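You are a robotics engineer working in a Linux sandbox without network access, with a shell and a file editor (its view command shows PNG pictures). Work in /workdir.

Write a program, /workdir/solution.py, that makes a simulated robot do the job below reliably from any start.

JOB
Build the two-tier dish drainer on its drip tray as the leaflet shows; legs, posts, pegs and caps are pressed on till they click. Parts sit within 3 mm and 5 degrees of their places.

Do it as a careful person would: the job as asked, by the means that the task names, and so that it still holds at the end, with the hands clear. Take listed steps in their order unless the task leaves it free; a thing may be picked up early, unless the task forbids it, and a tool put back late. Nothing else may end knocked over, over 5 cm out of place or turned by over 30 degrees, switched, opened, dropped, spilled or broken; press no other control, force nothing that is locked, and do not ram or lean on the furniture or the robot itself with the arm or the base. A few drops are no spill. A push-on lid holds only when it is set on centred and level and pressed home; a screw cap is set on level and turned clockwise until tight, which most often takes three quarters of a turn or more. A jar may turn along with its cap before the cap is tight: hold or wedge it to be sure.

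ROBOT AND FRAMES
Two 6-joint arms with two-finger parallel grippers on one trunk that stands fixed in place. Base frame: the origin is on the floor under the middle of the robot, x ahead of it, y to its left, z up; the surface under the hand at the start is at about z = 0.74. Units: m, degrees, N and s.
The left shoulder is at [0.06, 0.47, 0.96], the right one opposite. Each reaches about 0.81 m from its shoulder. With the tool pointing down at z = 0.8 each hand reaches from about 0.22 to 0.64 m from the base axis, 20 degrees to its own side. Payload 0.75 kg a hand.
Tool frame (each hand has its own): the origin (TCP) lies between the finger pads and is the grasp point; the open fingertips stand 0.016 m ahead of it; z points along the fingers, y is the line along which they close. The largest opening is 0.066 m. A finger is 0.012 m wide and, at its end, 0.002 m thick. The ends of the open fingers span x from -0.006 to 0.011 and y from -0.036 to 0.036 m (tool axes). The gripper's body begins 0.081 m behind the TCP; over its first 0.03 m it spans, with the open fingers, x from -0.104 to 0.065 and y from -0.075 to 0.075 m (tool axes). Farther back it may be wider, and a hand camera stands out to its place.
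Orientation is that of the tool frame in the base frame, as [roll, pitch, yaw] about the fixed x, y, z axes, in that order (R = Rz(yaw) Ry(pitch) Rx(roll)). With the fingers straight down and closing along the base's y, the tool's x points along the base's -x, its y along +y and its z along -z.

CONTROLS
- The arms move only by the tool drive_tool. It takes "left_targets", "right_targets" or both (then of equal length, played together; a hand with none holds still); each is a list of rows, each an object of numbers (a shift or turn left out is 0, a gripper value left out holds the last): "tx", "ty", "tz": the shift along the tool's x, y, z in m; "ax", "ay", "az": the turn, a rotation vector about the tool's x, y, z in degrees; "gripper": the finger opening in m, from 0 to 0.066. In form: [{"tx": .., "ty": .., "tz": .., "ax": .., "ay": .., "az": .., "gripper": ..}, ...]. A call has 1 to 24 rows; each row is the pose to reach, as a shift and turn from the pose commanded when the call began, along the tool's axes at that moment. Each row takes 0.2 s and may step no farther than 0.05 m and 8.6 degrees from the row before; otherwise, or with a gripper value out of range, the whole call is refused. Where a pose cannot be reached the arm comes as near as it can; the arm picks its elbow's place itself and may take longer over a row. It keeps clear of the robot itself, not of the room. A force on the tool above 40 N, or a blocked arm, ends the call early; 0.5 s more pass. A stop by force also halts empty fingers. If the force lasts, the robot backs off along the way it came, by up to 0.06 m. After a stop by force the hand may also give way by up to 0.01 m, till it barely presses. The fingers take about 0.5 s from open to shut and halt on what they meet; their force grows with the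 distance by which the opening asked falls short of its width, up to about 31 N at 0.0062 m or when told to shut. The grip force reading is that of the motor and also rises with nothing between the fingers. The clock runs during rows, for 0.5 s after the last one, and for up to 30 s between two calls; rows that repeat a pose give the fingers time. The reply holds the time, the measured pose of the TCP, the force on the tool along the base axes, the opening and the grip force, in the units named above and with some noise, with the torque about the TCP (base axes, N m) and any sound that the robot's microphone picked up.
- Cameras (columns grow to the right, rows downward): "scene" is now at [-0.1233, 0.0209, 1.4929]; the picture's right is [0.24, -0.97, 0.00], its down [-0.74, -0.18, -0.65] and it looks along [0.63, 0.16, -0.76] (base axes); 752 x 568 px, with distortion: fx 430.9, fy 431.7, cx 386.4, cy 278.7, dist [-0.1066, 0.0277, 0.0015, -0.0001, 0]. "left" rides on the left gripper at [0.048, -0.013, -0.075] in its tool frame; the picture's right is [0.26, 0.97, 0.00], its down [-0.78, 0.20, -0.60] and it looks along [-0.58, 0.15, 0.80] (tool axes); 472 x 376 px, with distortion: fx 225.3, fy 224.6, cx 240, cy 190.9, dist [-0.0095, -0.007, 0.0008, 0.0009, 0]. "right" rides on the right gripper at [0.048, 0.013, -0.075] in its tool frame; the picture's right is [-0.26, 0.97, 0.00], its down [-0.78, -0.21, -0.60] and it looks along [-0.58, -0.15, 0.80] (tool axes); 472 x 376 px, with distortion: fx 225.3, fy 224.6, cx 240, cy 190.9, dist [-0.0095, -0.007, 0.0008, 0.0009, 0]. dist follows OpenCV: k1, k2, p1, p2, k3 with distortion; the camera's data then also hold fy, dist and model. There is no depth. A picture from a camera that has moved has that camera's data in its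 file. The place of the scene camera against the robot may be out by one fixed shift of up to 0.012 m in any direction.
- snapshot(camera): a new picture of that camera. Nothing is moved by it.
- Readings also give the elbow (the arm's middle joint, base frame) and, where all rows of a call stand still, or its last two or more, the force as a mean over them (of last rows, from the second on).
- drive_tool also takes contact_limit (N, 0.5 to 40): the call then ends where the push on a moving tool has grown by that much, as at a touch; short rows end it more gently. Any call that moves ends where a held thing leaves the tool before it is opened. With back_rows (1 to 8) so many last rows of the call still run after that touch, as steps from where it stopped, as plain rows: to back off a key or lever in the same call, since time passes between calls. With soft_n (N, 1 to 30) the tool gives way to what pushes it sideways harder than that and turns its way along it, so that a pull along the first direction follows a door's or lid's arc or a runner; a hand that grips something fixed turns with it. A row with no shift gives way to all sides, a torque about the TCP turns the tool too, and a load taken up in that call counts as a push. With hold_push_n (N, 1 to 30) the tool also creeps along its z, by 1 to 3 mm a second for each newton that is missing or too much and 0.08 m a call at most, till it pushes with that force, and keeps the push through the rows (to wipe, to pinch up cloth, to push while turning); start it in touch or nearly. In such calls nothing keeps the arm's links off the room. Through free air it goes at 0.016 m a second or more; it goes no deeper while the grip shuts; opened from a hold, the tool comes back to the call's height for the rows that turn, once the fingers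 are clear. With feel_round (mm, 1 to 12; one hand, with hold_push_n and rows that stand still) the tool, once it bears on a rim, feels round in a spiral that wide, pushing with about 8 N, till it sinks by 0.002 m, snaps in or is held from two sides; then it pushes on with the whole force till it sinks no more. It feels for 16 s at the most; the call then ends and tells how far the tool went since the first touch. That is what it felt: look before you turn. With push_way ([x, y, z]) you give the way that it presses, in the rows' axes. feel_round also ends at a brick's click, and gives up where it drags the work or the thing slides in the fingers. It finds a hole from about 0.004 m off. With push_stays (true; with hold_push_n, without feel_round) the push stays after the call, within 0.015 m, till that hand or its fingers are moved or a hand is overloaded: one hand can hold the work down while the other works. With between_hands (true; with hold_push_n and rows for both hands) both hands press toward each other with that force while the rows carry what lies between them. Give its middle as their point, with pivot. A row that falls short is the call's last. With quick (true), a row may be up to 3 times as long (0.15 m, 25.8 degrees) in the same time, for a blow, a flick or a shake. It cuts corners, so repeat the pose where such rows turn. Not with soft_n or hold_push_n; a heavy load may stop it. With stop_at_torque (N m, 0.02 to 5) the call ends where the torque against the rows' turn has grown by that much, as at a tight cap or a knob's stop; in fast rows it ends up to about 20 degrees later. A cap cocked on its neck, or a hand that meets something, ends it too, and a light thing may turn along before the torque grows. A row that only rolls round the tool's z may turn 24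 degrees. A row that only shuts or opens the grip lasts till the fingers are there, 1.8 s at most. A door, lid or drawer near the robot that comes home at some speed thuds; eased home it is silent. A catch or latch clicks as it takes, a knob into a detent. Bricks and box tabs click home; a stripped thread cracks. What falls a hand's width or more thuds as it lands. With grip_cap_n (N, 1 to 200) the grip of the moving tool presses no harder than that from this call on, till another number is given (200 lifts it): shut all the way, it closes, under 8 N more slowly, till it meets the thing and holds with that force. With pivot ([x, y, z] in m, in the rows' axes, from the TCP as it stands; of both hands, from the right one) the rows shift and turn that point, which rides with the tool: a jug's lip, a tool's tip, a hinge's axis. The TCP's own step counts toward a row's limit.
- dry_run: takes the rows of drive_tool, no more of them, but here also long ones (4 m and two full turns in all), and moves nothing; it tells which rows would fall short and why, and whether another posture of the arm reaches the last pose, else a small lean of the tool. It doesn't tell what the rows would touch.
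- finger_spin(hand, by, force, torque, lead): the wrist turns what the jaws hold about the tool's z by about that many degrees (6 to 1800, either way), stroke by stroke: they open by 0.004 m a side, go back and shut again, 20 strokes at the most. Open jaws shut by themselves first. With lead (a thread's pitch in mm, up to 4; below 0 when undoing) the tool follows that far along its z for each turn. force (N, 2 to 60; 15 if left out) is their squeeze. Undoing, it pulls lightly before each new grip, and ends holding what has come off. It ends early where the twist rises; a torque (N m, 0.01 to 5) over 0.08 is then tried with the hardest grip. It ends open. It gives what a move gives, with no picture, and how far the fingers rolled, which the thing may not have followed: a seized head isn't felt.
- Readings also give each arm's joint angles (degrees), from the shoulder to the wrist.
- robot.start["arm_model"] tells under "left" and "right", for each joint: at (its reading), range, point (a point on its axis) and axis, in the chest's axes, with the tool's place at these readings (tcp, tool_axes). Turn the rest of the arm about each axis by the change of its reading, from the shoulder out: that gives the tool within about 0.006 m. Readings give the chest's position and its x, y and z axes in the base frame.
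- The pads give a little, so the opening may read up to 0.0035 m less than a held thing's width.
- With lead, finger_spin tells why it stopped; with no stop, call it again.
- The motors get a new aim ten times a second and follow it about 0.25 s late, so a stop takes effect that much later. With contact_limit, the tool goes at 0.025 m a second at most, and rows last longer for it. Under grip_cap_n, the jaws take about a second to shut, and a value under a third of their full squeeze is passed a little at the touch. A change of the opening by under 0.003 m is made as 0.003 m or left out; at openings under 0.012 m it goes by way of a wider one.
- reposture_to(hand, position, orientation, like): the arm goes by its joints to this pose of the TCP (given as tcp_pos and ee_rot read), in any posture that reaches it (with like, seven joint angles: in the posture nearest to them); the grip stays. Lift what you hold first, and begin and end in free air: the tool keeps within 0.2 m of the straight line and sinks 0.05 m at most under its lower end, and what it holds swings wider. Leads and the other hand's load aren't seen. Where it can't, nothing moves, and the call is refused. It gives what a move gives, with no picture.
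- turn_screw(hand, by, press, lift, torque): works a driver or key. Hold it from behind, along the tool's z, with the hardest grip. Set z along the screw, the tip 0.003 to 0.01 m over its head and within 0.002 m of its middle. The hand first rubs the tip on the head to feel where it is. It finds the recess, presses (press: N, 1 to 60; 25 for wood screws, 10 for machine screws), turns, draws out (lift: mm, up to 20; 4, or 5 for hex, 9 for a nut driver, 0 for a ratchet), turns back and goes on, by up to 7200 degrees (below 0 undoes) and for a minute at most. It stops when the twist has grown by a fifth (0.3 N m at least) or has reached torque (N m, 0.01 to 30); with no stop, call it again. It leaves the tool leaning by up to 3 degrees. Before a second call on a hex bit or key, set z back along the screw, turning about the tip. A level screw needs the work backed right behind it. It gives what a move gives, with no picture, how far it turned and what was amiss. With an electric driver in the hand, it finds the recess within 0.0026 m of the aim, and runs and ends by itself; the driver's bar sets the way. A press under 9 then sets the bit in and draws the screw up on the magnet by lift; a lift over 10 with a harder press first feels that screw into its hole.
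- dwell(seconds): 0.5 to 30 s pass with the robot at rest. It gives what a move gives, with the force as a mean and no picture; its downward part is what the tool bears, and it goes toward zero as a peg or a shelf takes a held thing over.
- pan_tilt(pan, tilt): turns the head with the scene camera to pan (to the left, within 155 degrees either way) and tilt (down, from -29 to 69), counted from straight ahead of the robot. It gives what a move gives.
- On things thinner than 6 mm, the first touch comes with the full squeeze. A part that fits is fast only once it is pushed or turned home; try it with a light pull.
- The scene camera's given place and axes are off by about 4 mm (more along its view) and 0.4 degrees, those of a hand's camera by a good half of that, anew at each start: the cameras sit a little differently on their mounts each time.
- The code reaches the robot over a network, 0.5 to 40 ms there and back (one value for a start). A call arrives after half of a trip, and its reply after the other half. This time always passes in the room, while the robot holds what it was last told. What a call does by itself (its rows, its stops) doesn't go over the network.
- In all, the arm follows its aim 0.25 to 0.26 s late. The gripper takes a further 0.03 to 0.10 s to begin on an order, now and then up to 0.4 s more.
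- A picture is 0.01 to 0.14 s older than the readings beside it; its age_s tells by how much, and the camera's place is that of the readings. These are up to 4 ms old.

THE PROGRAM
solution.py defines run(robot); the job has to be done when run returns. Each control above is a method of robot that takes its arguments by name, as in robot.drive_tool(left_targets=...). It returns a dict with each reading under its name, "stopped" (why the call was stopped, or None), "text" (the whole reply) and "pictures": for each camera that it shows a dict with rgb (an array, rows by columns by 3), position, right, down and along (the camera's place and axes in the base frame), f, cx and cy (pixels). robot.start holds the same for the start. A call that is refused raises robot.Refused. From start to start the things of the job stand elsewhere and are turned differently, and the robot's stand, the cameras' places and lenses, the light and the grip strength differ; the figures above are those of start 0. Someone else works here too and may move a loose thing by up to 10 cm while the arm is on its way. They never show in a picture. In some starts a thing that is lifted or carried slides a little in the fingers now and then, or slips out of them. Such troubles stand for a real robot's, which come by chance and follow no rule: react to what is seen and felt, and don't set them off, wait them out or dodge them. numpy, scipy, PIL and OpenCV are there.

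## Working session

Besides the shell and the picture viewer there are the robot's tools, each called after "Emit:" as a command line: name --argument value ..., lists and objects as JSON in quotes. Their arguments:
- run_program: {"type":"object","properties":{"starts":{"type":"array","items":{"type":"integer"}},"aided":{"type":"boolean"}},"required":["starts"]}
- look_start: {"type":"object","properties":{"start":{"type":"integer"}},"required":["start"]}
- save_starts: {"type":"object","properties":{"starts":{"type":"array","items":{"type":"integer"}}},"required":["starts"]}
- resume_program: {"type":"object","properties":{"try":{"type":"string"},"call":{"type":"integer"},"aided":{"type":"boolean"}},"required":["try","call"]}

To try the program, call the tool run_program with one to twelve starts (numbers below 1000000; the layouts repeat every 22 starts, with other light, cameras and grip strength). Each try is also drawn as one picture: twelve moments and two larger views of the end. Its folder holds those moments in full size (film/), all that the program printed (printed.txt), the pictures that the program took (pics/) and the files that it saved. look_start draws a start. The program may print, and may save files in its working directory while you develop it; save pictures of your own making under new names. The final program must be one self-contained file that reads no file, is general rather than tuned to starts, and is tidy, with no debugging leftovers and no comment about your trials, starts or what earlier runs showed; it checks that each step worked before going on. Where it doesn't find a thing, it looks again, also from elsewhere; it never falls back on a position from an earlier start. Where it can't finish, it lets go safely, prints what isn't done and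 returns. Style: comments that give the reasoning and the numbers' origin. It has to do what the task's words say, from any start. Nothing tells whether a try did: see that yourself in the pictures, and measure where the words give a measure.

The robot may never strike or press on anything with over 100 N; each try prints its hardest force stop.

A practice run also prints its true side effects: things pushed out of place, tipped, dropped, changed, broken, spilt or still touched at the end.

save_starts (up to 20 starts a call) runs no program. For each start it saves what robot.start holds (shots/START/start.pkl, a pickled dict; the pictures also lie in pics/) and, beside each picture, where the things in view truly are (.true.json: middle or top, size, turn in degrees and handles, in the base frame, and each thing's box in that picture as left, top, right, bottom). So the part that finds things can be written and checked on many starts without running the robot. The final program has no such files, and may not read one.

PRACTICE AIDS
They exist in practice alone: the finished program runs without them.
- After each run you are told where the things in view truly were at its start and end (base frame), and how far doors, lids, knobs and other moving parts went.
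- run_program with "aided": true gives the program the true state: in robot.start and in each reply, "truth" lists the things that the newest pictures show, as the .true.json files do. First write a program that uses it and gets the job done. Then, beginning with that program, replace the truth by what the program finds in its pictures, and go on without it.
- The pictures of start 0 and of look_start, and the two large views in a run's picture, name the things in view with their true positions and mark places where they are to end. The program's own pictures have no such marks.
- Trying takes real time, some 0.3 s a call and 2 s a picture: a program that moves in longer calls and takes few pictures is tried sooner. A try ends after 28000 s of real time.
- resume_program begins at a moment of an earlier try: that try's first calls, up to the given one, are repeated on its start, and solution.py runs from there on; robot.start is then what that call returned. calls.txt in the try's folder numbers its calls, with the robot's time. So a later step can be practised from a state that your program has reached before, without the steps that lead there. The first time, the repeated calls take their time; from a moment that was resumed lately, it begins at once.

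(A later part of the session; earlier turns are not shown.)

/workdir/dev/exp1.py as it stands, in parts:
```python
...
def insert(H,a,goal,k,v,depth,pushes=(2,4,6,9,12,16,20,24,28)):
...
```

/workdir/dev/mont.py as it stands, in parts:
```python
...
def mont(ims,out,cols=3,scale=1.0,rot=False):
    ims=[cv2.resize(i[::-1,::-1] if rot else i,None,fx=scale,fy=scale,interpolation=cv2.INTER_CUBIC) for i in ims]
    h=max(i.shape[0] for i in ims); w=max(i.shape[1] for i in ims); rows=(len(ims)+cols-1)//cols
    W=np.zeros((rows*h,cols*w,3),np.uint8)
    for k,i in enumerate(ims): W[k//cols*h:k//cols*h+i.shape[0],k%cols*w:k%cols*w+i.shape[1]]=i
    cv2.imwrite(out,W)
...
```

Emit:
run_program --starts '[66,69,72,74,76]' --aided true

```text
start 66: the program ran to its end; ended at 1098 s after 623 calls; force stops 0; side effects: none; picture: runs/020_start66/film.png
truly, at the start (base frame, m): drip tray middle [0.491, 0.179, 0.751], turned -91.0 degrees; cutlery cup middle [0.644, 0.093, 0.783], turned 125.0 degrees; plate tier middle [0.403, 0.526, 0.761], turned 126.0 degrees; glass tier middle [0.441, -0.165, 0.761], turned -87.0 degrees; short leg middle [0.656, 0.198, 0.75], turned 177.0 degrees; long post middle [0.629, 0.491, 0.801], turned -92.0 degrees; corner cap middle [0.3, 0.1, 0.751], turned 44.0 degrees; short leg middle [0.335, 0.199, 0.75], turned 133.0 degrees; long post middle [0.626, 0.433, 0.801], turned -92.0 degrees; corner cap middle [0.372, 0.257, 0.751], turned -95.0 degrees; short leg middle [0.271, 0.313, 0.75], turned 4.0 degrees; long post middle [0.623, 0.375, 0.801], turned -92.0 degrees; corner cap middle [0.314, -0.02, 0.751], turned -174.0 degrees; short leg middle [0.347, 0.308, 0.75], turned -21.0 degrees; long post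 middle [0.621, 0.317, 0.801], turned -92.0 degrees; corner cap middle [0.26, -0.028, 0.751], turned -169.0 degrees
truly, at the end (base frame, m): drip tray middle [0.488, 0.179, 0.751], turned -90.0 degrees; cutlery cup middle [0.486, 0.055, 0.789], turned 76.0 degrees; plate tier middle [0.488, 0.214, 0.801], turned 90.0 degrees; glass tier middle [0.488, 0.214, 0.926], turned -90.0 degrees; short leg middle [0.552, 0.104, 0.771], turned -178.0 degrees; long post middle [0.422, 0.105, 0.864], turned -142.0 degrees; corner cap middle [0.554, 0.324, 0.946], turned 114.0 degrees; long post middle [0.554, 0.324, 0.864], turned -110.0 degrees; corner cap middle [0.553, 0.104, 0.946], turned -121.0 degrees; short leg middle [0.424, 0.325, 0.771], turned -150.0 degrees; long post middle [0.552, 0.104, 0.864], turned -99.0 degrees; corner cap middle [0.424, 0.325, 0.946], turned -151.0 degrees; short leg middle [0.422, 0.105, 0.771], turned -160.0 degrees; long post middle [0.424, 0.325, 0.864], turned -33.0 degrees; corner cap middle [0.423, 0.105, 0.946], turned -136.0 degrees; drying peg middle [0.489, 0.28, 0.945], turned 77.0 degrees
214 the left hand has no room
232 the left hand has no room
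805 the left hand has no room
929 the right arm cannot go straight on
1098 built 18 of 18, cpu 107

start 69: the program ran to its end; ended at 142 s after 54 calls; force stops 0; side effects: dr peg1 is still touched; picture: runs/020_start69/film.png
truly, at the start (base frame, m): drip tray middle [0.49, -0.03, 0.751], turned -90.0 degrees; cutlery cup middle [0.661, -0.331, 0.783], turned 60.0 degrees; plate tier middle [0.442, 0.294, 0.761], turned -93.0 degrees; glass tier middle [0.599, -0.536, 0.761], turned -1.0 degrees; short leg middle [0.337, 0.117, 0.75], turned -81.0 degrees; long post middle [0.63, 0.382, 0.801], turned -102.0 degrees; corner cap middle [0.648, -0.052, 0.751], turned -34.0 degrees; short leg middle [0.28, 0.167, 0.75], turned -66.0 degrees; long post middle [0.618, 0.325, 0.801], turned -102.0 degrees; corner cap middle [0.41, -0.37, 0.751], turned 146.0 degrees; short leg middle [0.296, -0.022, 0.75], turned -161.0 degrees; long post middle [0.605, 0.268, 0.801], turned -102.0 degrees; corner cap middle [0.325, -0.155, 0.751], turned -109.0 degrees; short leg middle [0.305, 0.28, 0.75], turned -175.0 degrees; long post middle [0.593, 0.212, 0.801], turned -102.0 degrees; corner cap middle [0.578, -0.265, 0.751], turned 180.0 degrees
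truly, at the end (base frame, m): drip tray middle [0.49, -0.03, 0.751], turned -90.0 degrees; cutlery cup middle [0.661, -0.331, 0.783], turned 60.0 degrees; plate tier middle [0.442, 0.294, 0.761], turned -93.0 degrees; glass tier middle [0.599, -0.536, 0.761], turned -1.0 degrees; short leg middle [0.337, 0.117, 0.75], turned -81.0 degrees; long post middle [0.63, 0.382, 0.801], turned -102.0 degrees; corner cap middle [0.648, -0.052, 0.751], turned -34.0 degrees; short leg middle [0.28, 0.167, 0.75], turned -66.0 degrees; long post middle [0.618, 0.325, 0.801], turned -102.0 degrees; corner cap middle [0.41, -0.37, 0.751], turned 146.0 degrees; short leg middle [0.296, -0.022, 0.75], turned -161.0 degrees; long post middle [0.605, 0.268, 0.801], turned -102.0 degrees; corner cap middle [0.325, -0.155, 0.751], turned -109.0 degrees; short leg middle [0.305, 0.28, 0.75], turned -175.0 degrees; long post middle [0.593, 0.212, 0.801], turned -102.0 degrees; corner cap middle [0.578, -0.265, 0.751], turned 180.0 degrees
142 the right hand has no room
142 CRASH Traceback (most recent call last):
  File "<string>", line 100, in run
  File "/workdir/src/k_job.py", line 87, in work
    self.recover()
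    ~~~~~~~~~~~~^^
  File "/workdir/src/k_job.py", line 82, in recover
    raise SystemExit
SystemExit

142 built 0 of 18, cpu 24

start 72: the program ran to its end; ended at 834 s after 465 calls; force stops 0; side effects: none; picture: runs/020_start72/film.png
truly, at the start (base frame, m): drip tray middle [0.484, -0.135, 0.751], turned -93.0 degrees; cutlery cup middle [0.633, -0.183, 0.783], turned 112.0 degrees; plate tier middle [0.457, 0.174, 0.761], turned -90.0 degrees; glass tier middle [0.483, -0.499, 0.761], turned -92.0 degrees; short leg middle [0.308, 0.19, 0.75], turned -166.0 degrees; long post middle [0.634, 0.283, 0.801], turned -86.0 degrees; corner cap middle [0.344, -0.391, 0.751], turned -142.0 degrees; short leg middle [0.334, 0.04, 0.75], turned 142.0 degrees; long post middle [0.639, 0.225, 0.801], turned -86.0 degrees; corner cap middle [0.351, -0.127, 0.751], turned -95.0 degrees; short leg middle [0.33, -0.027, 0.75], turned 178.0 degrees; long post middle [0.643, 0.168, 0.801], turned -86.0 degrees; corner cap middle [0.287, -0.128, 0.751], turned 152.0 degrees; short leg middle [0.309, -0.27, 0.75], turned 167.0 degrees; long post middle [0.648, 0.11, 0.801], turned -86.0 degrees; corner cap middle [0.331, -0.073, 0.751], turned -94.0 degrees
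truly, at the end (base frame, m): drip tray middle [0.48, -0.138, 0.751], turned -93.0 degrees; cutlery cup middle [0.475, -0.262, 0.789], turned 158.0 degrees; plate tier middle [0.482, -0.104, 0.801], turned -93.0 degrees; glass tier middle [0.482, -0.103, 0.926], turned -93.0 degrees; short leg middle [0.422, 0.01, 0.771], turned 176.0 degrees; long post middle [0.412, -0.21, 0.864], turned -85.0 degrees; corner cap middle [0.344, -0.391, 0.751], turned -142.0 degrees; short leg middle [0.542, -0.216, 0.771], turned 156.0 degrees; long post middle [0.422, 0.009, 0.864], turned -128.0 degrees; corner cap middle [0.351, -0.127, 0.751], turned -95.0 degrees; long post middle [0.552, 0.003, 0.864], turned -107.0 degrees; corner cap middle [0.287, -0.128, 0.751], turned 152.0 degrees; short leg middle [0.412, -0.21, 0.771], turned 169.0 degrees; long post middle [0.542, -0.216, 0.864], turned 10.0 degrees; corner cap middle [0.331, -0.073, 0.751], turned -94.0 degrees; drying peg middle [0.311, -0.304, 0.75], turned -108.0 degrees
475 the right hand has no room
833 the right arm stopped: stopped in row 12 (right hand): the held thing left the tool; the commanded pose is now the measured one
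834 CRASH Traceback (most recent call last):
  File "<string>", line 100, in run
  File "/workdir/src/k_job.py", line 87, in work
    self.recover()
    ~~~~~~~~~~~~^^
  File "/workdir/src/k_job.py", line 82, in recover
    raise SystemExit
SystemExit

834 built 12 of 18, cpu 79

start 74: the program ran to its end; ended at 835 s after 458 calls; force stops 0; side effects: dr cap1 is still touched; picture: runs/020_start74/film.png
truly, at the start (base frame, m): drip tray middle [0.513, 0.077, 0.751], turned -91.0 degrees; cutlery cup middle [0.576, -0.351, 0.783], turned -180.0 degrees; plate tier middle [0.44, 0.392, 0.761], turned -90.0 degrees; glass tier middle [0.397, -0.369, 0.761], turned 117.0 degrees; short leg middle [0.368, 0.024, 0.75], turned 4.0 degrees; long post middle [0.568, 0.467, 0.801], turned -83.0 degrees; corner cap middle [0.334, -0.188, 0.751], turned 3.0 degrees; short leg middle [0.3, 0.352, 0.75], turned 54.0 degrees; long post middle [0.575, 0.41, 0.801], turned -83.0 degrees; corner cap middle [0.282, -0.13, 0.751], turned 94.0 degrees; short leg middle [0.292, 0.14, 0.75], turned 94.0 degrees; long post middle [0.582, 0.352, 0.801], turned -83.0 degrees; corner cap middle [0.456, -0.135, 0.751], turned 147.0 degrees; short leg middle [0.317, 0.248, 0.75], turned -51.0 degrees; long post middle [0.588, 0.295, 0.801], turned -83.0 degrees; corner cap middle [0.365, 0.141, 0.751], turned -125.0 degrees
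truly, at the end (base frame, m): drip tray middle [0.512, 0.076, 0.751], turned -91.0 degrees; cutlery cup middle [0.509, -0.049, 0.789], turned 158.0 degrees; plate tier middle [0.513, 0.111, 0.801], turned -91.0 degrees; glass tier middle [0.514, 0.112, 0.926], turned -91.0 degrees; long post middle [0.581, 0.22, 0.864], turned -84.0 degrees; corner cap middle [0.334, -0.188, 0.751], turned 3.0 degrees; short leg middle [0.45, 0.222, 0.771], turned -133.0 degrees; long post middle [0.575, 0.0, 0.864], turned -73.0 degrees; corner cap middle [0.282, -0.129, 0.786], turned 95.0 degrees; short leg middle [0.445, 0.002, 0.771], turned -100.0 degrees; long post middle [0.445, 0.003, 0.864], turned -155.0 degrees; corner cap middle [0.456, -0.135, 0.751], turned 147.0 degrees; short leg middle [0.58, 0.219, 0.771], turned -140.0 degrees; long post middle [0.451, 0.223, 0.864], turned -116.0 degrees; corner cap middle [0.365, 0.141, 0.751], turned -125.0 degrees; drying peg middle [0.514, 0.047, 0.946], turned -157.0 degrees
168 the left hand has no room
611 the left hand has no room
631 the left hand has no room
805 the left hand has no room
835 the right hand has no room
835 CRASH Traceback (most recent call last):
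  File "<string>", line 100, in run
  File "/workdir/src/k_job.py", line 87, in work
    self.recover()
    ~~~~~~~~~~~~^^
  File "/workdir/src/k_job.py", line 82, in recover
    raise SystemExit
SystemExit

835 built 14 of 18, cpu 84

start 76: the program ran to its end; ended at 821 s after 442 calls; force stops 0; side effects: dr peg1 is still touched; picture: runs/020_start76/film.png
truly, at the start (base frame, m): drip tray middle [0.502, -0.125, 0.751], turned -90.0 degrees; cutlery cup middle [0.741, -0.359, 0.783], turned -137.0 degrees; plate tier middle [0.426, 0.228, 0.761], turned 114.0 degrees; glass tier middle [0.433, -0.579, 0.761], turned 87.0 degrees; short leg middle [0.358, -0.128, 0.75], turned 29.0 degrees; long post middle [0.596, 0.275, 0.801], turned -93.0 degrees; corner cap middle [0.329, -0.194, 0.751], turned -108.0 degrees; short leg middle [0.646, -0.193, 0.75], turned -169.0 degrees; long post middle [0.593, 0.217, 0.801], turned -93.0 degrees; corner cap middle [0.324, -0.259, 0.751], turned 136.0 degrees; short leg middle [0.296, -0.095, 0.75], turned 88.0 degrees; long post middle [0.59, 0.159, 0.801], turned -93.0 degrees; corner cap middle [0.342, -0.023, 0.751], turned -56.0 degrees; short leg middle [0.324, -0.32, 0.75], turned -53.0 degrees; long post middle [0.586, 0.101, 0.801], turned -93.0 degrees; corner cap middle [0.35, -0.375, 0.751], turned -150.0 degrees
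truly, at the end (base frame, m): drip tray middle [0.499, -0.128, 0.751], turned -90.0 degrees; cutlery cup middle [0.5, -0.253, 0.789], turned -57.0 degrees; plate tier middle [0.499, -0.093, 0.801], turned 90.0 degrees; glass tier middle [0.499, -0.092, 0.926], turned 90.0 degrees; short leg middle [0.563, 0.017, 0.771], turned -120.0 degrees; long post middle [0.434, -0.203, 0.864], turned -18.0 degrees; corner cap middle [0.329, -0.194, 0.751], turned -108.0 degrees; short leg middle [0.433, 0.017, 0.771], turned -80.0 degrees; long post middle [0.564, -0.203, 0.864], turned 68.0 degrees; corner cap middle [0.324, -0.259, 0.751], turned 136.0 degrees; short leg middle [0.434, -0.203, 0.771], turned 152.0 degrees; long post middle [0.434, 0.017, 0.864], turned -124.0 degrees; corner cap middle [0.342, -0.023, 0.751], turned -56.0 degrees; short leg middle [0.564, -0.203, 0.771], turned -112.0 degrees; long post middle [0.564, 0.017, 0.864], turned -119.0 degrees; corner cap middle [0.35, -0.375, 0.751], turned -150.0 degrees
237 the right hand has no room
464 the right hand has no room
621 the left hand has no room
779 the right hand has no room
821 the right arm does not come to its place
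821 CRASH Traceback (most recent call last):
  File "<string>", line 100, in run
  File "/workdir/src/k_job.py", line 87, in work
    self.recover()
    ~~~~~~~~~~~~^^
  File "/workdir/src/k_job.py", line 82, in recover
    raise SystemExit
SystemExit

821 built 11 of 18, cpu 81
```

View /workdir/runs/020_start66/film.png

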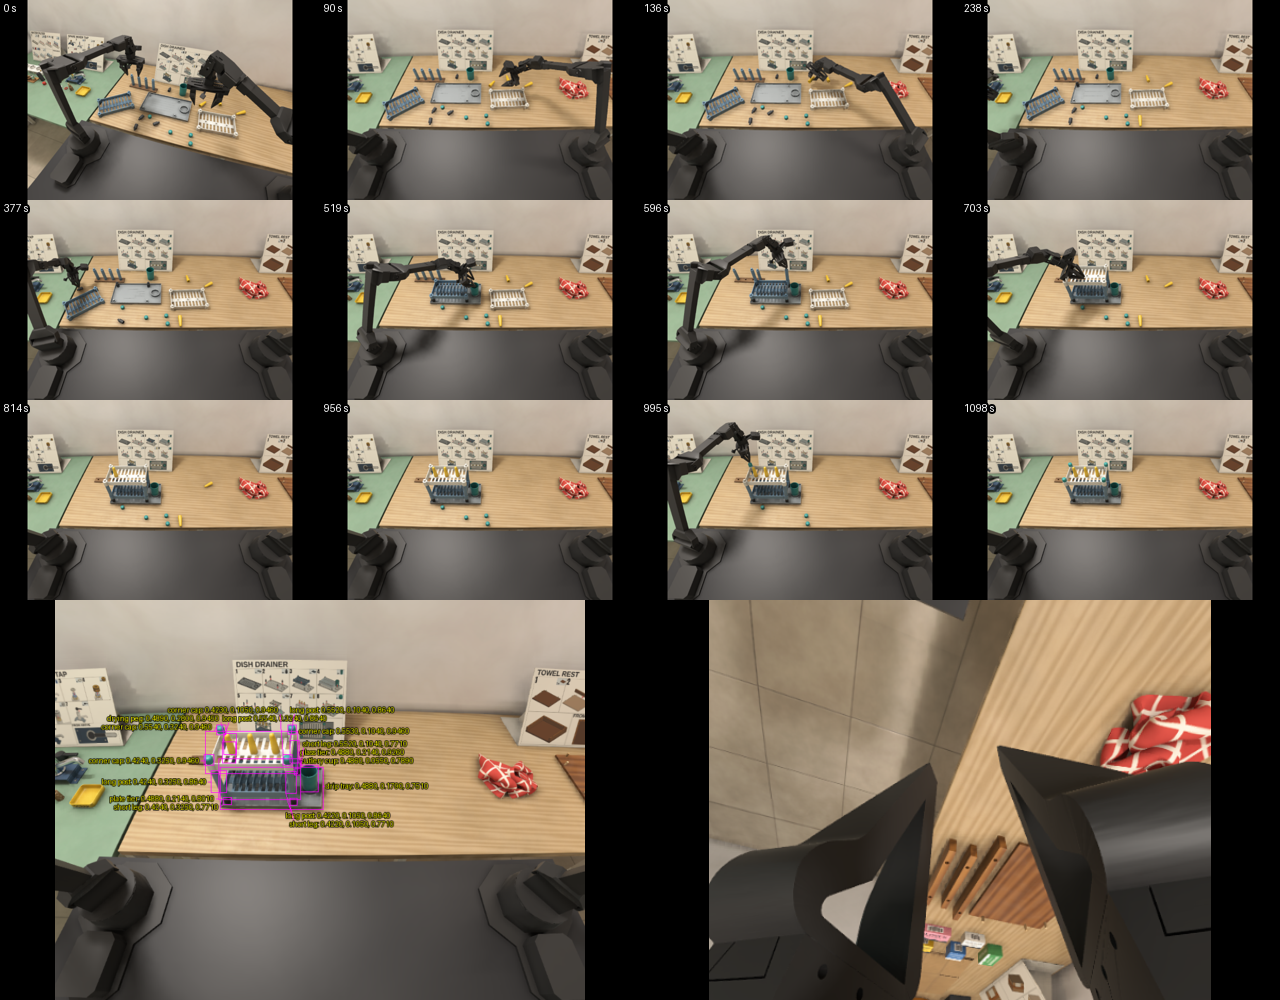

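```bash
cd /workdir/runs; for s in 66 72 74 76; do echo == $s; grep -E "SEAT|pressed F" 020_start$s/log.txt | cut -c5-140 | sed 's/array//; s/truth-//' ; done
```

```text
== 66
 205.0  SEAT leg [-0.5 -1.9 -0.6  0.7  0.9  0. ]  (([-4.7,  1.7,  0.2]), 'tilt', 0, '')
 324.4  SEAT leg [ 0.1 -1.1 -0.5 -0.2 -0.4  0. ]  (([-2.2,  1. ,  0.2]), 'tilt', 0, '')
 408.9  SEAT leg [-0.2 -1.2 -0.2  0.1  0.5  0. ]  (([-3.4,  0.9,  0.2]), 'tilt', 0, '')
 447.3  SEAT leg [-0.4  0.2 -1.9  1.8 -2.1 -0. ]  (([-3. ,  1.8,  0.2]), 'tilt', 0, '')
 484.2  SEAT plate tier [-1.7 -1.6 -0.3  0.2  0.2 -0.2]  (([-2.9,  2.4,  0.5]), 'tilt', 0, '')
 519.2  SEAT cup [-0.6 -1.6  0.1 -0.1 -0.2 -0.1]  (([-2.3,  0.9,  0.8]), 'tilt', 0, '')
 557.0  SEAT post [-1.5 -0.2  1.3 -0.2  0.5  0. ]  (([-2. ,  0.7,  1.6]), 'tilt', 0, '')
 595.8  SEAT post [-0.1 -0.3  0.8  0.3 -0.4  0. ]  (([-1.5,  1.5,  1.6]), 'tilt', 0, '')
 631.1  SEAT post [-0.  -0.6  3.5 -0.2 -0.3  0. ]  (([-3. , -0.3,  1.6]), 'tilt', 0, '')
 664.8  SEAT post [-0.4 -0.9  2.5 -0.1 -0.4  0. ]  (([-2.4,  0.1,  1.6]), 'tilt', 0, '')
 702.6  SEAT glass tier [ 0.3 -0.3  1.3 -0.2  0.1  0.1]  (([-2.2, -0.3,  1.5]), 'tilt', 0, '')
 799.0  SEAT peg [ 0.1  0.5  7.3 -0.3 -0.4 -0. ]  (([-2.1, -0.8,  1.3]), 'tilt', 0, [0.023, 0.023, 0.068])
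 890.1  SEAT peg [ 1.4  0.   5.1 -0.4 -0.3  0. ]  None
 994.5  SEAT cap [ 0.6  1.6 -1.1 -0.1  0.2  0. ]  (([-2.8,  1.2,  2.5]), 'tilt', 0, '')
1029.3  SEAT cap [0.2 0.1 1.8 0.1 0.1 0. ]  (([-2.5,  0.9,  2.5]), 'tilt', 0, '')
1057.7  SEAT cap [-0.1  0.2  0.9 -0.5  0.5 -0. ]  (([-3.3,  0.5,  2.5]), 'tilt', 0, '')
1093.3  SEAT cap [ 1.8  0.3 -0.6 -0.3  0.2  0. ]  (([-1.9,  0.3,  2.5]), 'tilt', 0, '')
== 72
 165.3  SEAT leg [ 1.2 -1.2 -0.8  0.1  1.3  0. ]  (([-2.6,  3. ,  0.2]), 'tilt', 0, '')
 196.0  SEAT leg [ 1.6 -1.1 -1.1  0.8 -0.5  0. ]  (([-0.9,  1.9,  0.2]), 'tilt', 0, '')
 240.5  SEAT leg [ 0.7 -0.8 -0.4 -0.6 -0.2  0. ]  (([-1.4,  2.5,  0.2]), 'tilt', 0, '')
 280.5  SEAT leg [ 1.2 -2.  -0.6 -1.4 -1.1 -0. ]  (([-1.2,  1.4,  0.2]), 'tilt', 0, '')
 327.2  SEAT plate tier [ 0.6 -1.   0.3 -0.1  0.2 -0.1]  (([-1.7,  1.8,  0.5]), 'tilt', 0, '')
 375.9  SEAT cup [0.1 0.3 1.1 0.  0.1 0. ]  (([0.1, 3.3, 0.8]), 'tilt', 0, '')
 423.1  SEAT post [ 0.5  0.5  1.3  0.7 -0.2  0. ]  (([-0.1,  3.4,  1.6]), 'tilt', 0, '')
 576.2  pressed False
 593.0  SEAT post [ 0.9 -0.9 -2.2  0.   0.2  0. ]  (([-0.7,  3.7,  1.6]), 'tilt', 0, '')
 643.1  SEAT post [ 0.1 -0.2  2.5  0.  -0.3 -0. ]  (([0.2, 2.3, 1.6]), 'tilt', 0, '')
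 678.5  SEAT post [ 1.  -1.4  0.4 -0.4 -0.7 -0. ]  (([0.4, 2.4, 1.6]), 'tilt', 0, '')
 729.9  SEAT glass tier [ 0.8 -0.6  1.1 -0.3 -0.   0.2]  (([-1.1,  3.1,  1.5]), 'tilt', 0, '')
 776.4  SEAT peg [-0.5 -0.5  3.5  1.9 -0.1  0. ]  (([-150.9, -140.2, -193.7]), 'tilt', 95, [0.023, 0.023, 0.068])
== 74
 162.3  SEAT leg [-1.  -1.6 -0.4  0.6  0.6  0. ]  (([2.5, 0.7, 0.2]), 'tilt', 0, '')
 213.1  SEAT leg [ 1.9 -0.9  3.2  0.1  2.7 -0. ]  (([ 2.2, -0.4,  0.2]), 'tilt', 0, '')
 257.7  SEAT leg [-1.3 -0.4 -3.8 -1.3 -0.1  0. ]  (([3.3, 1.1, 0.2]), 'tilt', 0, '')
 303.9  SEAT leg [ 0.8 -0.7  1.6 -0.2 -0.4 -0. ]  (([ 3.2, -0.1,  0.2]), 'tilt', 0, '')
 345.8  SEAT plate tier [ 0.1 -0.6 -0.3  0.2  0.2  0. ]  (([ 4.2, -0.6,  0.5]), 'tilt', 0, '')
 398.3  SEAT cup [ 0.3 -0.1  1.3 -0.3 -0.1  0. ]  (([3.4, 0.4, 0.8]), 'tilt', 0, '')
 439.8  SEAT post [-0.5 -0.5  4.7  0.1  0.6  0. ]  (([3.5, 1.3, 1.6]), 'tilt', 0, '')
 479.1  SEAT post [ 0.4 -0.6  1.1  0.6 -0.7  0. ]  (([2. , 0.9, 1.6]), 'tilt', 0, '')
 513.1  SEAT post [-0.6 -0.1  2.6  0.2  0.2  0. ]  (([ 2.9, -1. ,  1.6]), 'tilt', 0, '')
 546.6  SEAT post [-1.2  1.7  2.2  1.3  0.8  0. ]  (([2.6, 0.3, 1.6]), 'tilt', 0, '')
 592.3  SEAT glass tier [ 1.1  2.2  1.6 -0.3 -0.  -0.2]  (([5.4, 0.4, 1.5]), 'tilt', 0, '')
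 686.7  SEAT peg [-1.3  0.9  8.4 -0.8  2.3 -0. ]  (([-195.5, -140.5, -193.7]), 'tilt', 95, [0.023, 0.023, 0.068])
 741.3  SEAT peg [ 0.4  1.9  6.3 -0.4  0.3 -0. ]  (([-194.8,  -74.4, -193.7]), 'tilt', 95, [0.023, 0.023, 0.068])
 784.4  SEAT peg [ 0.3 -0.1  6.5 -3.3 -2.1 -0. ]  (([4.5, 2.3, 2.3]), 'tilt', 4, [0.023, 0.023, 0.068])
== 76
 158.7  SEAT leg [ 1.3 -0.8  3.9  0.3  3.   0.1]  (([-3. , -1.9,  0.2]), 'tilt', 0, '')
 195.3  SEAT leg [ 0.1  0.3 -5.   1.7  2.2  0. ]  (([-3.1, -2.5,  0.2]), 'tilt', 0, '')
 232.2  SEAT leg [ 1.8 -1.8 -0.3 -0.9 -0.6 -0. ]  (([-3.7, -1.7,  0.2]), 'tilt', 0, '')
 313.8  SEAT leg [ 0.9 -0.5 -0.2  0.8 -0.6 -0. ]  (([-3.2, -1.9,  0.2]), 'tilt', 0, '')
 357.8  SEAT plate tier [-0.  -1.4  0.8 -0.5 -0.1  0. ]  (([-2.6, -0.3,  0.5]), 'tilt', 0, '')
 403.7  SEAT cup [ 2.   1.   0.9  0.2  0.  -0. ]  (([-0. , -1.1,  0.8]), 'tilt', 0, '')
 557.9  SEAT post [ 0.1 -1.  -1.1  0.2  0.5  0. ]  (([-1.1, -0.2,  1.6]), 'tilt', 0, '')
 605.9  SEAT post [-0.1  0.9  0.7 -0.1 -0.   0. ]  (([ 0.7, -0.6,  1.6]), 'tilt', 0, '')
 672.5  SEAT post [ 1.4  0.7  2.2  0.5 -0.3 -0. ]  (([-0.8, -0.7,  1.6]), 'tilt', 0, '')
 720.1  SEAT post [-1.1 -0.5  3.1  0.3 -0.9 -0. ]  (([-0.4,  0.1,  1.6]), 'tilt', 0, '')
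 772.4  SEAT glass tier [ 0.3  0.6  1.1  0.1 -0.1 -0. ]  (([-0.7,  0.1,  1.5]), 'tilt', 0, '')
```

```bash
cd /workdir/runs; awk '$2>745 && $2<840' 020_start74/log.txt | grep -v "  fit" | cut -c1-200; echo; awk '$2>776' 020_start72/log.txt | grep -v "  fit" | cut -c1-200 | head -20
```

```text
414  750.1  loose [312.   32.1 752.7] truth- (array([ 4. ,  3.9, -2.7]), 'tilt', 95, [0.023, 0.023, 0.068])
418  756.8  closed 18.6 off [-0.7 -0.7  0.3  0.2 -0.2  0.1] q [  52.5   46.4   97.5  102.3   33.4 -133.6]
420  758.7  load open 18.6 F 33 truth- (array([ 3.4,  3.3, -1.2]), 'tilt', 95, [0.023, 0.023, 0.068])
423  766.8  load open 18.6 F 33 truth- (array([ 2.9,  1.6, -4.5]), 'tilt', 1, [0.023, 0.023, 0.068])
425  768.6  load open 18.6 F 33 truth- (array([ 2.7,  2.1, -4.6]), 'tilt', 1, [0.023, 0.023, 0.068])
428  774.8    start at [ 0.6 -0.3 14.7] axis [-0.1 -0. ] F [-4.2 -5.7  1.9] open 18.6
428  774.8   q [  54.3   44.5   50.4  -22.6   48.2 -144.5]
429  776.3    push None at [-0.3  1.1 10.9] axis [ 0.2 -0.5] F [-1.1  0.2  5.9] open 18.6
430  777.6    push 3.0 at [-0.5  0.9  9.3] axis [ 0.2 -0.5] F [-0.3 -1.4  7.8] open 18.6
431  779.0    push 6.0 at [-0.5  1.2  8.7] axis [ 0.2 -0.6] F [-0.2  1.4 13.5] open 18.6
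432  780.3    [drive_tool] None | heard: snap
432  780.3    push 9.0 at [-0.5  0.8  5.5] axis [ 0.1 -0.4] F [-0.2  1.1 15.4] open 18.6
433  781.4    push -0.0 at [-0.1  1.1  5.8] axis [ 0.1 -0.4] F [-2.3 -3.   1.7] open 18.6
433  781.4  pressed True
436  784.4  SEAT peg [ 0.3 -0.1  6.5 -3.3 -2.1 -0. ] truth- (array([4.5, 2.3, 2.3]), 'tilt', 4, [0.023, 0.023, 0.068])
436  784.4 STATE 436
437  784.4 stock 0s {}
437  784.4 ===== PLAN 3s cap cap [ 279.9 -131.8  750.4] axis [-0.  0.  1.] [('left', np.int64(5), np.float64(24.0), [0.0, 0.0, 10.5], True, None)] [-145.   65.  193.]
442  805.0  loose [ 279.6 -131.2  748.6] truth- (array([2.4, 1.2, 2.4]), 'tilt', 0, '')
442  805.0 PRINT the left hand has no room
445  814.1 stock 0s {}
445  814.1 STATE 445
446  814.1 stock 0s {}
446  814.1 ===== PLAN 3s cap cap [ 279.6 -131.2  748.6] axis [-0.  0.  1.] [('right', np.int32(2), np.float64(12.0), [0.0, 0.0, 10.5], True, ([280.0, -50.0, 740.0], [0.0, 0.0, 1.0])), ('left', np.int3
449  824.5  loose [ 277.8 -128.2  749.2] truth- (array([ 4.2, -1.8,  1.8]), 'tilt', 0, '')
451  826.6  loose [ 277.5 -128.6  749. ] truth- (array([ 4.5, -1.4,  2. ]), 'tilt', 0, '')
453  828.6  loose [ 277.4 -128.5  748.9] truth- (array([ 4.6, -1.5,  2.1]), 'tilt', 0, '')
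456  832.9  closed 22.8 off [-0.5  0.5  0.9 -0.1 -0.1 -0.1] q [  53.    34.1  103.6   14.5   48.1 -124.8]
458  834.8  load open 22.8 F 33 truth- (array([ 2.8, -1. , -0.9]), 'tilt', 0, '')
458  834.8 PRINT the right hand has no room
458  834.8 Traceback (most recent call last):
458  834.8 PRINT CRASH Traceback (most recent call last):
458  834.8 PRINT built 14 of 18, cpu 84

433  776.4  SEAT peg [-0.5 -0.5  3.5  1.9 -0.1  0. ] truth- (array([-150.9, -140.2, -193.7]), 'tilt', 95, [0.023, 0.023, 0.068])
433  776.4 STATE 433
434  776.4 stock 0s {}
434  776.4 ===== PLAN 3s peg peg [ 670.5 -500.5  749.3] axis [ 0.6 -0.8 -0.1] [('right', np.int32(61), np.float64(114.0), [0.0, 0.0, 30.0], True, ([547.0, -479.0, 752.0], [-0.5, 0.9, -0.1])), ('right'
436  784.1  loose [ 667.9 -502.1  752.1] truth- (array([-332.9,  320.1,   -2.1]), 'tilt', 95, [0.023, 0.023, 0.068])
442  794.5  closed 19.5 off [ 1.3 -0.3  0.2 -0.1  0.1 -0.2] q [  2.8  59.   53.2 -19.8  57.6  64.8]
444  796.6  load open 19.5 F 30 truth- (array([-333.5,  318.9,  -33.9]), 'tilt', 95, [0.023, 0.023, 0.068])
447  804.9  load open 19.5 F 30 truth- (array([-192.8,  267.3,  -30.8]), 'tilt', 95, [0.023, 0.023, 0.068])
453  814.4 STATE 453
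454  814.4 stock 0s {}
454  814.4 ===== PLAN 3s peg peg [ 337.3 -186.8  749.3] axis [ 1.   0.2 -0.1] [('right', np.int32(67), np.float64(-102.0), [0.0, 0.0, 30.0], True, ([413.0, -371.0, 752.0], [0.5, -0.9, -0.1])), ('right
456  822.0  loose [ 336.2 -183.5  752.4] truth- (array([-1.2,  1.5, -2.4]), 'tilt', 95, [0.023, 0.023, 0.068])
458  823.9  loose [ 336.3 -182.8  752.9] truth- (array([-1.3,  0.8, -2.9]), 'tilt', 95, [0.023, 0.023, 0.068])
461  828.4  closed 19.5 off [-0.   0.6 -0.  -0.1 -0.   0.2] q [  53.5   30.6  109.8  -18.8   42.6 -122.3]
463  830.3  load open 19.5 F 30 truth- (array([-0.8,  1.4, -4. ]), 'tilt', 95, [0.023, 0.023, 0.068])
464  833.2    [drive_tool] stopped in row 12 (right hand): the held thing left the tool; the commanded pose is now the measured one | stopped in row 12 (right hand): the held thing left the tool; the 
464  833.2 PRINT the right arm stopped: stopped in row 12 (right hand): the held thing left the tool; the commanded pose is now the measured one
465  833.9 Traceback (most recent call last):
    raise SystemExit
465  833.9 PRINT CRASH Traceback (most recent call last):
```

```bash
cd /workdir/runs; awk '$2>765 && $2<790' 020_start74/log.txt | grep "  fit" | cut -c1-120; grep -B1 "SEAT peg" 020_start66/log.txt 020_start72/log.txt 020_start74/log.txt | grep fit | cut -c1-120; cat ../dev/mont.py | head -30
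```

```text
423  766.8   fit 149 peg share 0.79 n 86 off [ 0.2 -0.5  0.8 -0.6 -0.7 -0. ] 0.1s
423  766.8   fit 150 peg share 0.72 n 1467 off [ 0.2 -0.   2.  -0.3 -0.1  0.1] 0.2s
425  768.6   fit 151 peg share 0.81 n 84 off [-0.3 -0.2  0.4 -0.  -0.  -0. ] 0.1s
425  768.6   fit 152 peg share 0.72 n 1563 off [ 0.1 -0.7  1.6 -0.3 -0.1  0.1] 0.3s
436  784.4   fit 153 peg share 0.77 n 110 off [ 0.3 -0.1  6.5 -3.3 -2.1 -0. ] 0.1s
437  784.4   fit 154 peg share 0.59 n 1164 off [-0.5 -1.1  0.2 -0.3 -0.1 -0.1] 0.3s
020_start66/log.txt-455  799.0   fit 153 peg share 0.89 n 85 off [ 0.1  0.5  7.3 -0.3 -0.4 -0. ] 0.1s
020_start66/log.txt-504  890.1   fit 171 peg share 0.83 n 95 off [ 1.4  0.   5.1 -0.4 -0.3  0. ] 0.1s
020_start72/log.txt-433  776.4   fit 138 peg share 0.80 n 71 off [-0.5 -0.5  3.5  1.9 -0.1  0. ] 0.1s
020_start74/log.txt-378  686.7   fit 135 peg share 0.89 n 109 off [-1.3  0.9  8.4 -0.8  2.3 -0. ] 0.1s
020_start74/log.txt-410  741.3   fit 144 peg share 0.81 n 148 off [ 0.4  1.9  6.3 -0.4  0.3 -0. ] 0.1s
020_start74/log.txt-436  784.4   fit 153 peg share 0.77 n 110 off [ 0.3 -0.1  6.5 -3.3 -2.1 -0. ] 0.1s
import sys,cv2,numpy as np
def mont(ims,out,cols=3,scale=1.0,rot=False):
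    ims=[cv2.resize(i[::-1,::-1] if rot else i,None,fx=scale,fy=scale,interpolation=cv2.INTER_CUBIC) for i in ims]
    h=max(i.shape[0] for i in ims); w=max(i.shape[1] for i in ims); rows=(len(ims)+cols-1)//cols
    W=np.zeros((rows*h,cols*w,3),np.uint8)
    for k,i in enumerate(ims): W[k//cols*h:k//cols*h+i.shape[0],k%cols*w:k%cols*w+i.shape[1]]=i
    cv2.imwrite(out,W)
if __name__=='__main__':
    out,cols,scale,rot=sys.argv[1],int(sys.argv[2]),float(sys.argv[3]),int(sys.argv[4])
    ims=[]
    for f in sys.argv[5:]:
        i=cv2.imread(f)
        if rot: i=i[::-1,::-1].copy()
        cv2.putText(i,f.split('/')[-1][:-4],(3,12),0,0.4,(0,0,255),1); ims.append(i)
    mont(ims,out,cols,scale)
```

```bash
cd /workdir/runs; python3 - <<'E'
import cv2,numpy as np,sys
sys.path.insert(0,'../dev')
from mont import mont
fs=['020_start74/fit151.jpg','020_start74/fit153.jpg','020_start74/fit144.jpg','020_start66/fit153.jpg']
mont([cv2.imread(f)[::-1,::-1] for f in fs],'/tmp/m.png',2,0.8)
E
```

```text
(no output)
```

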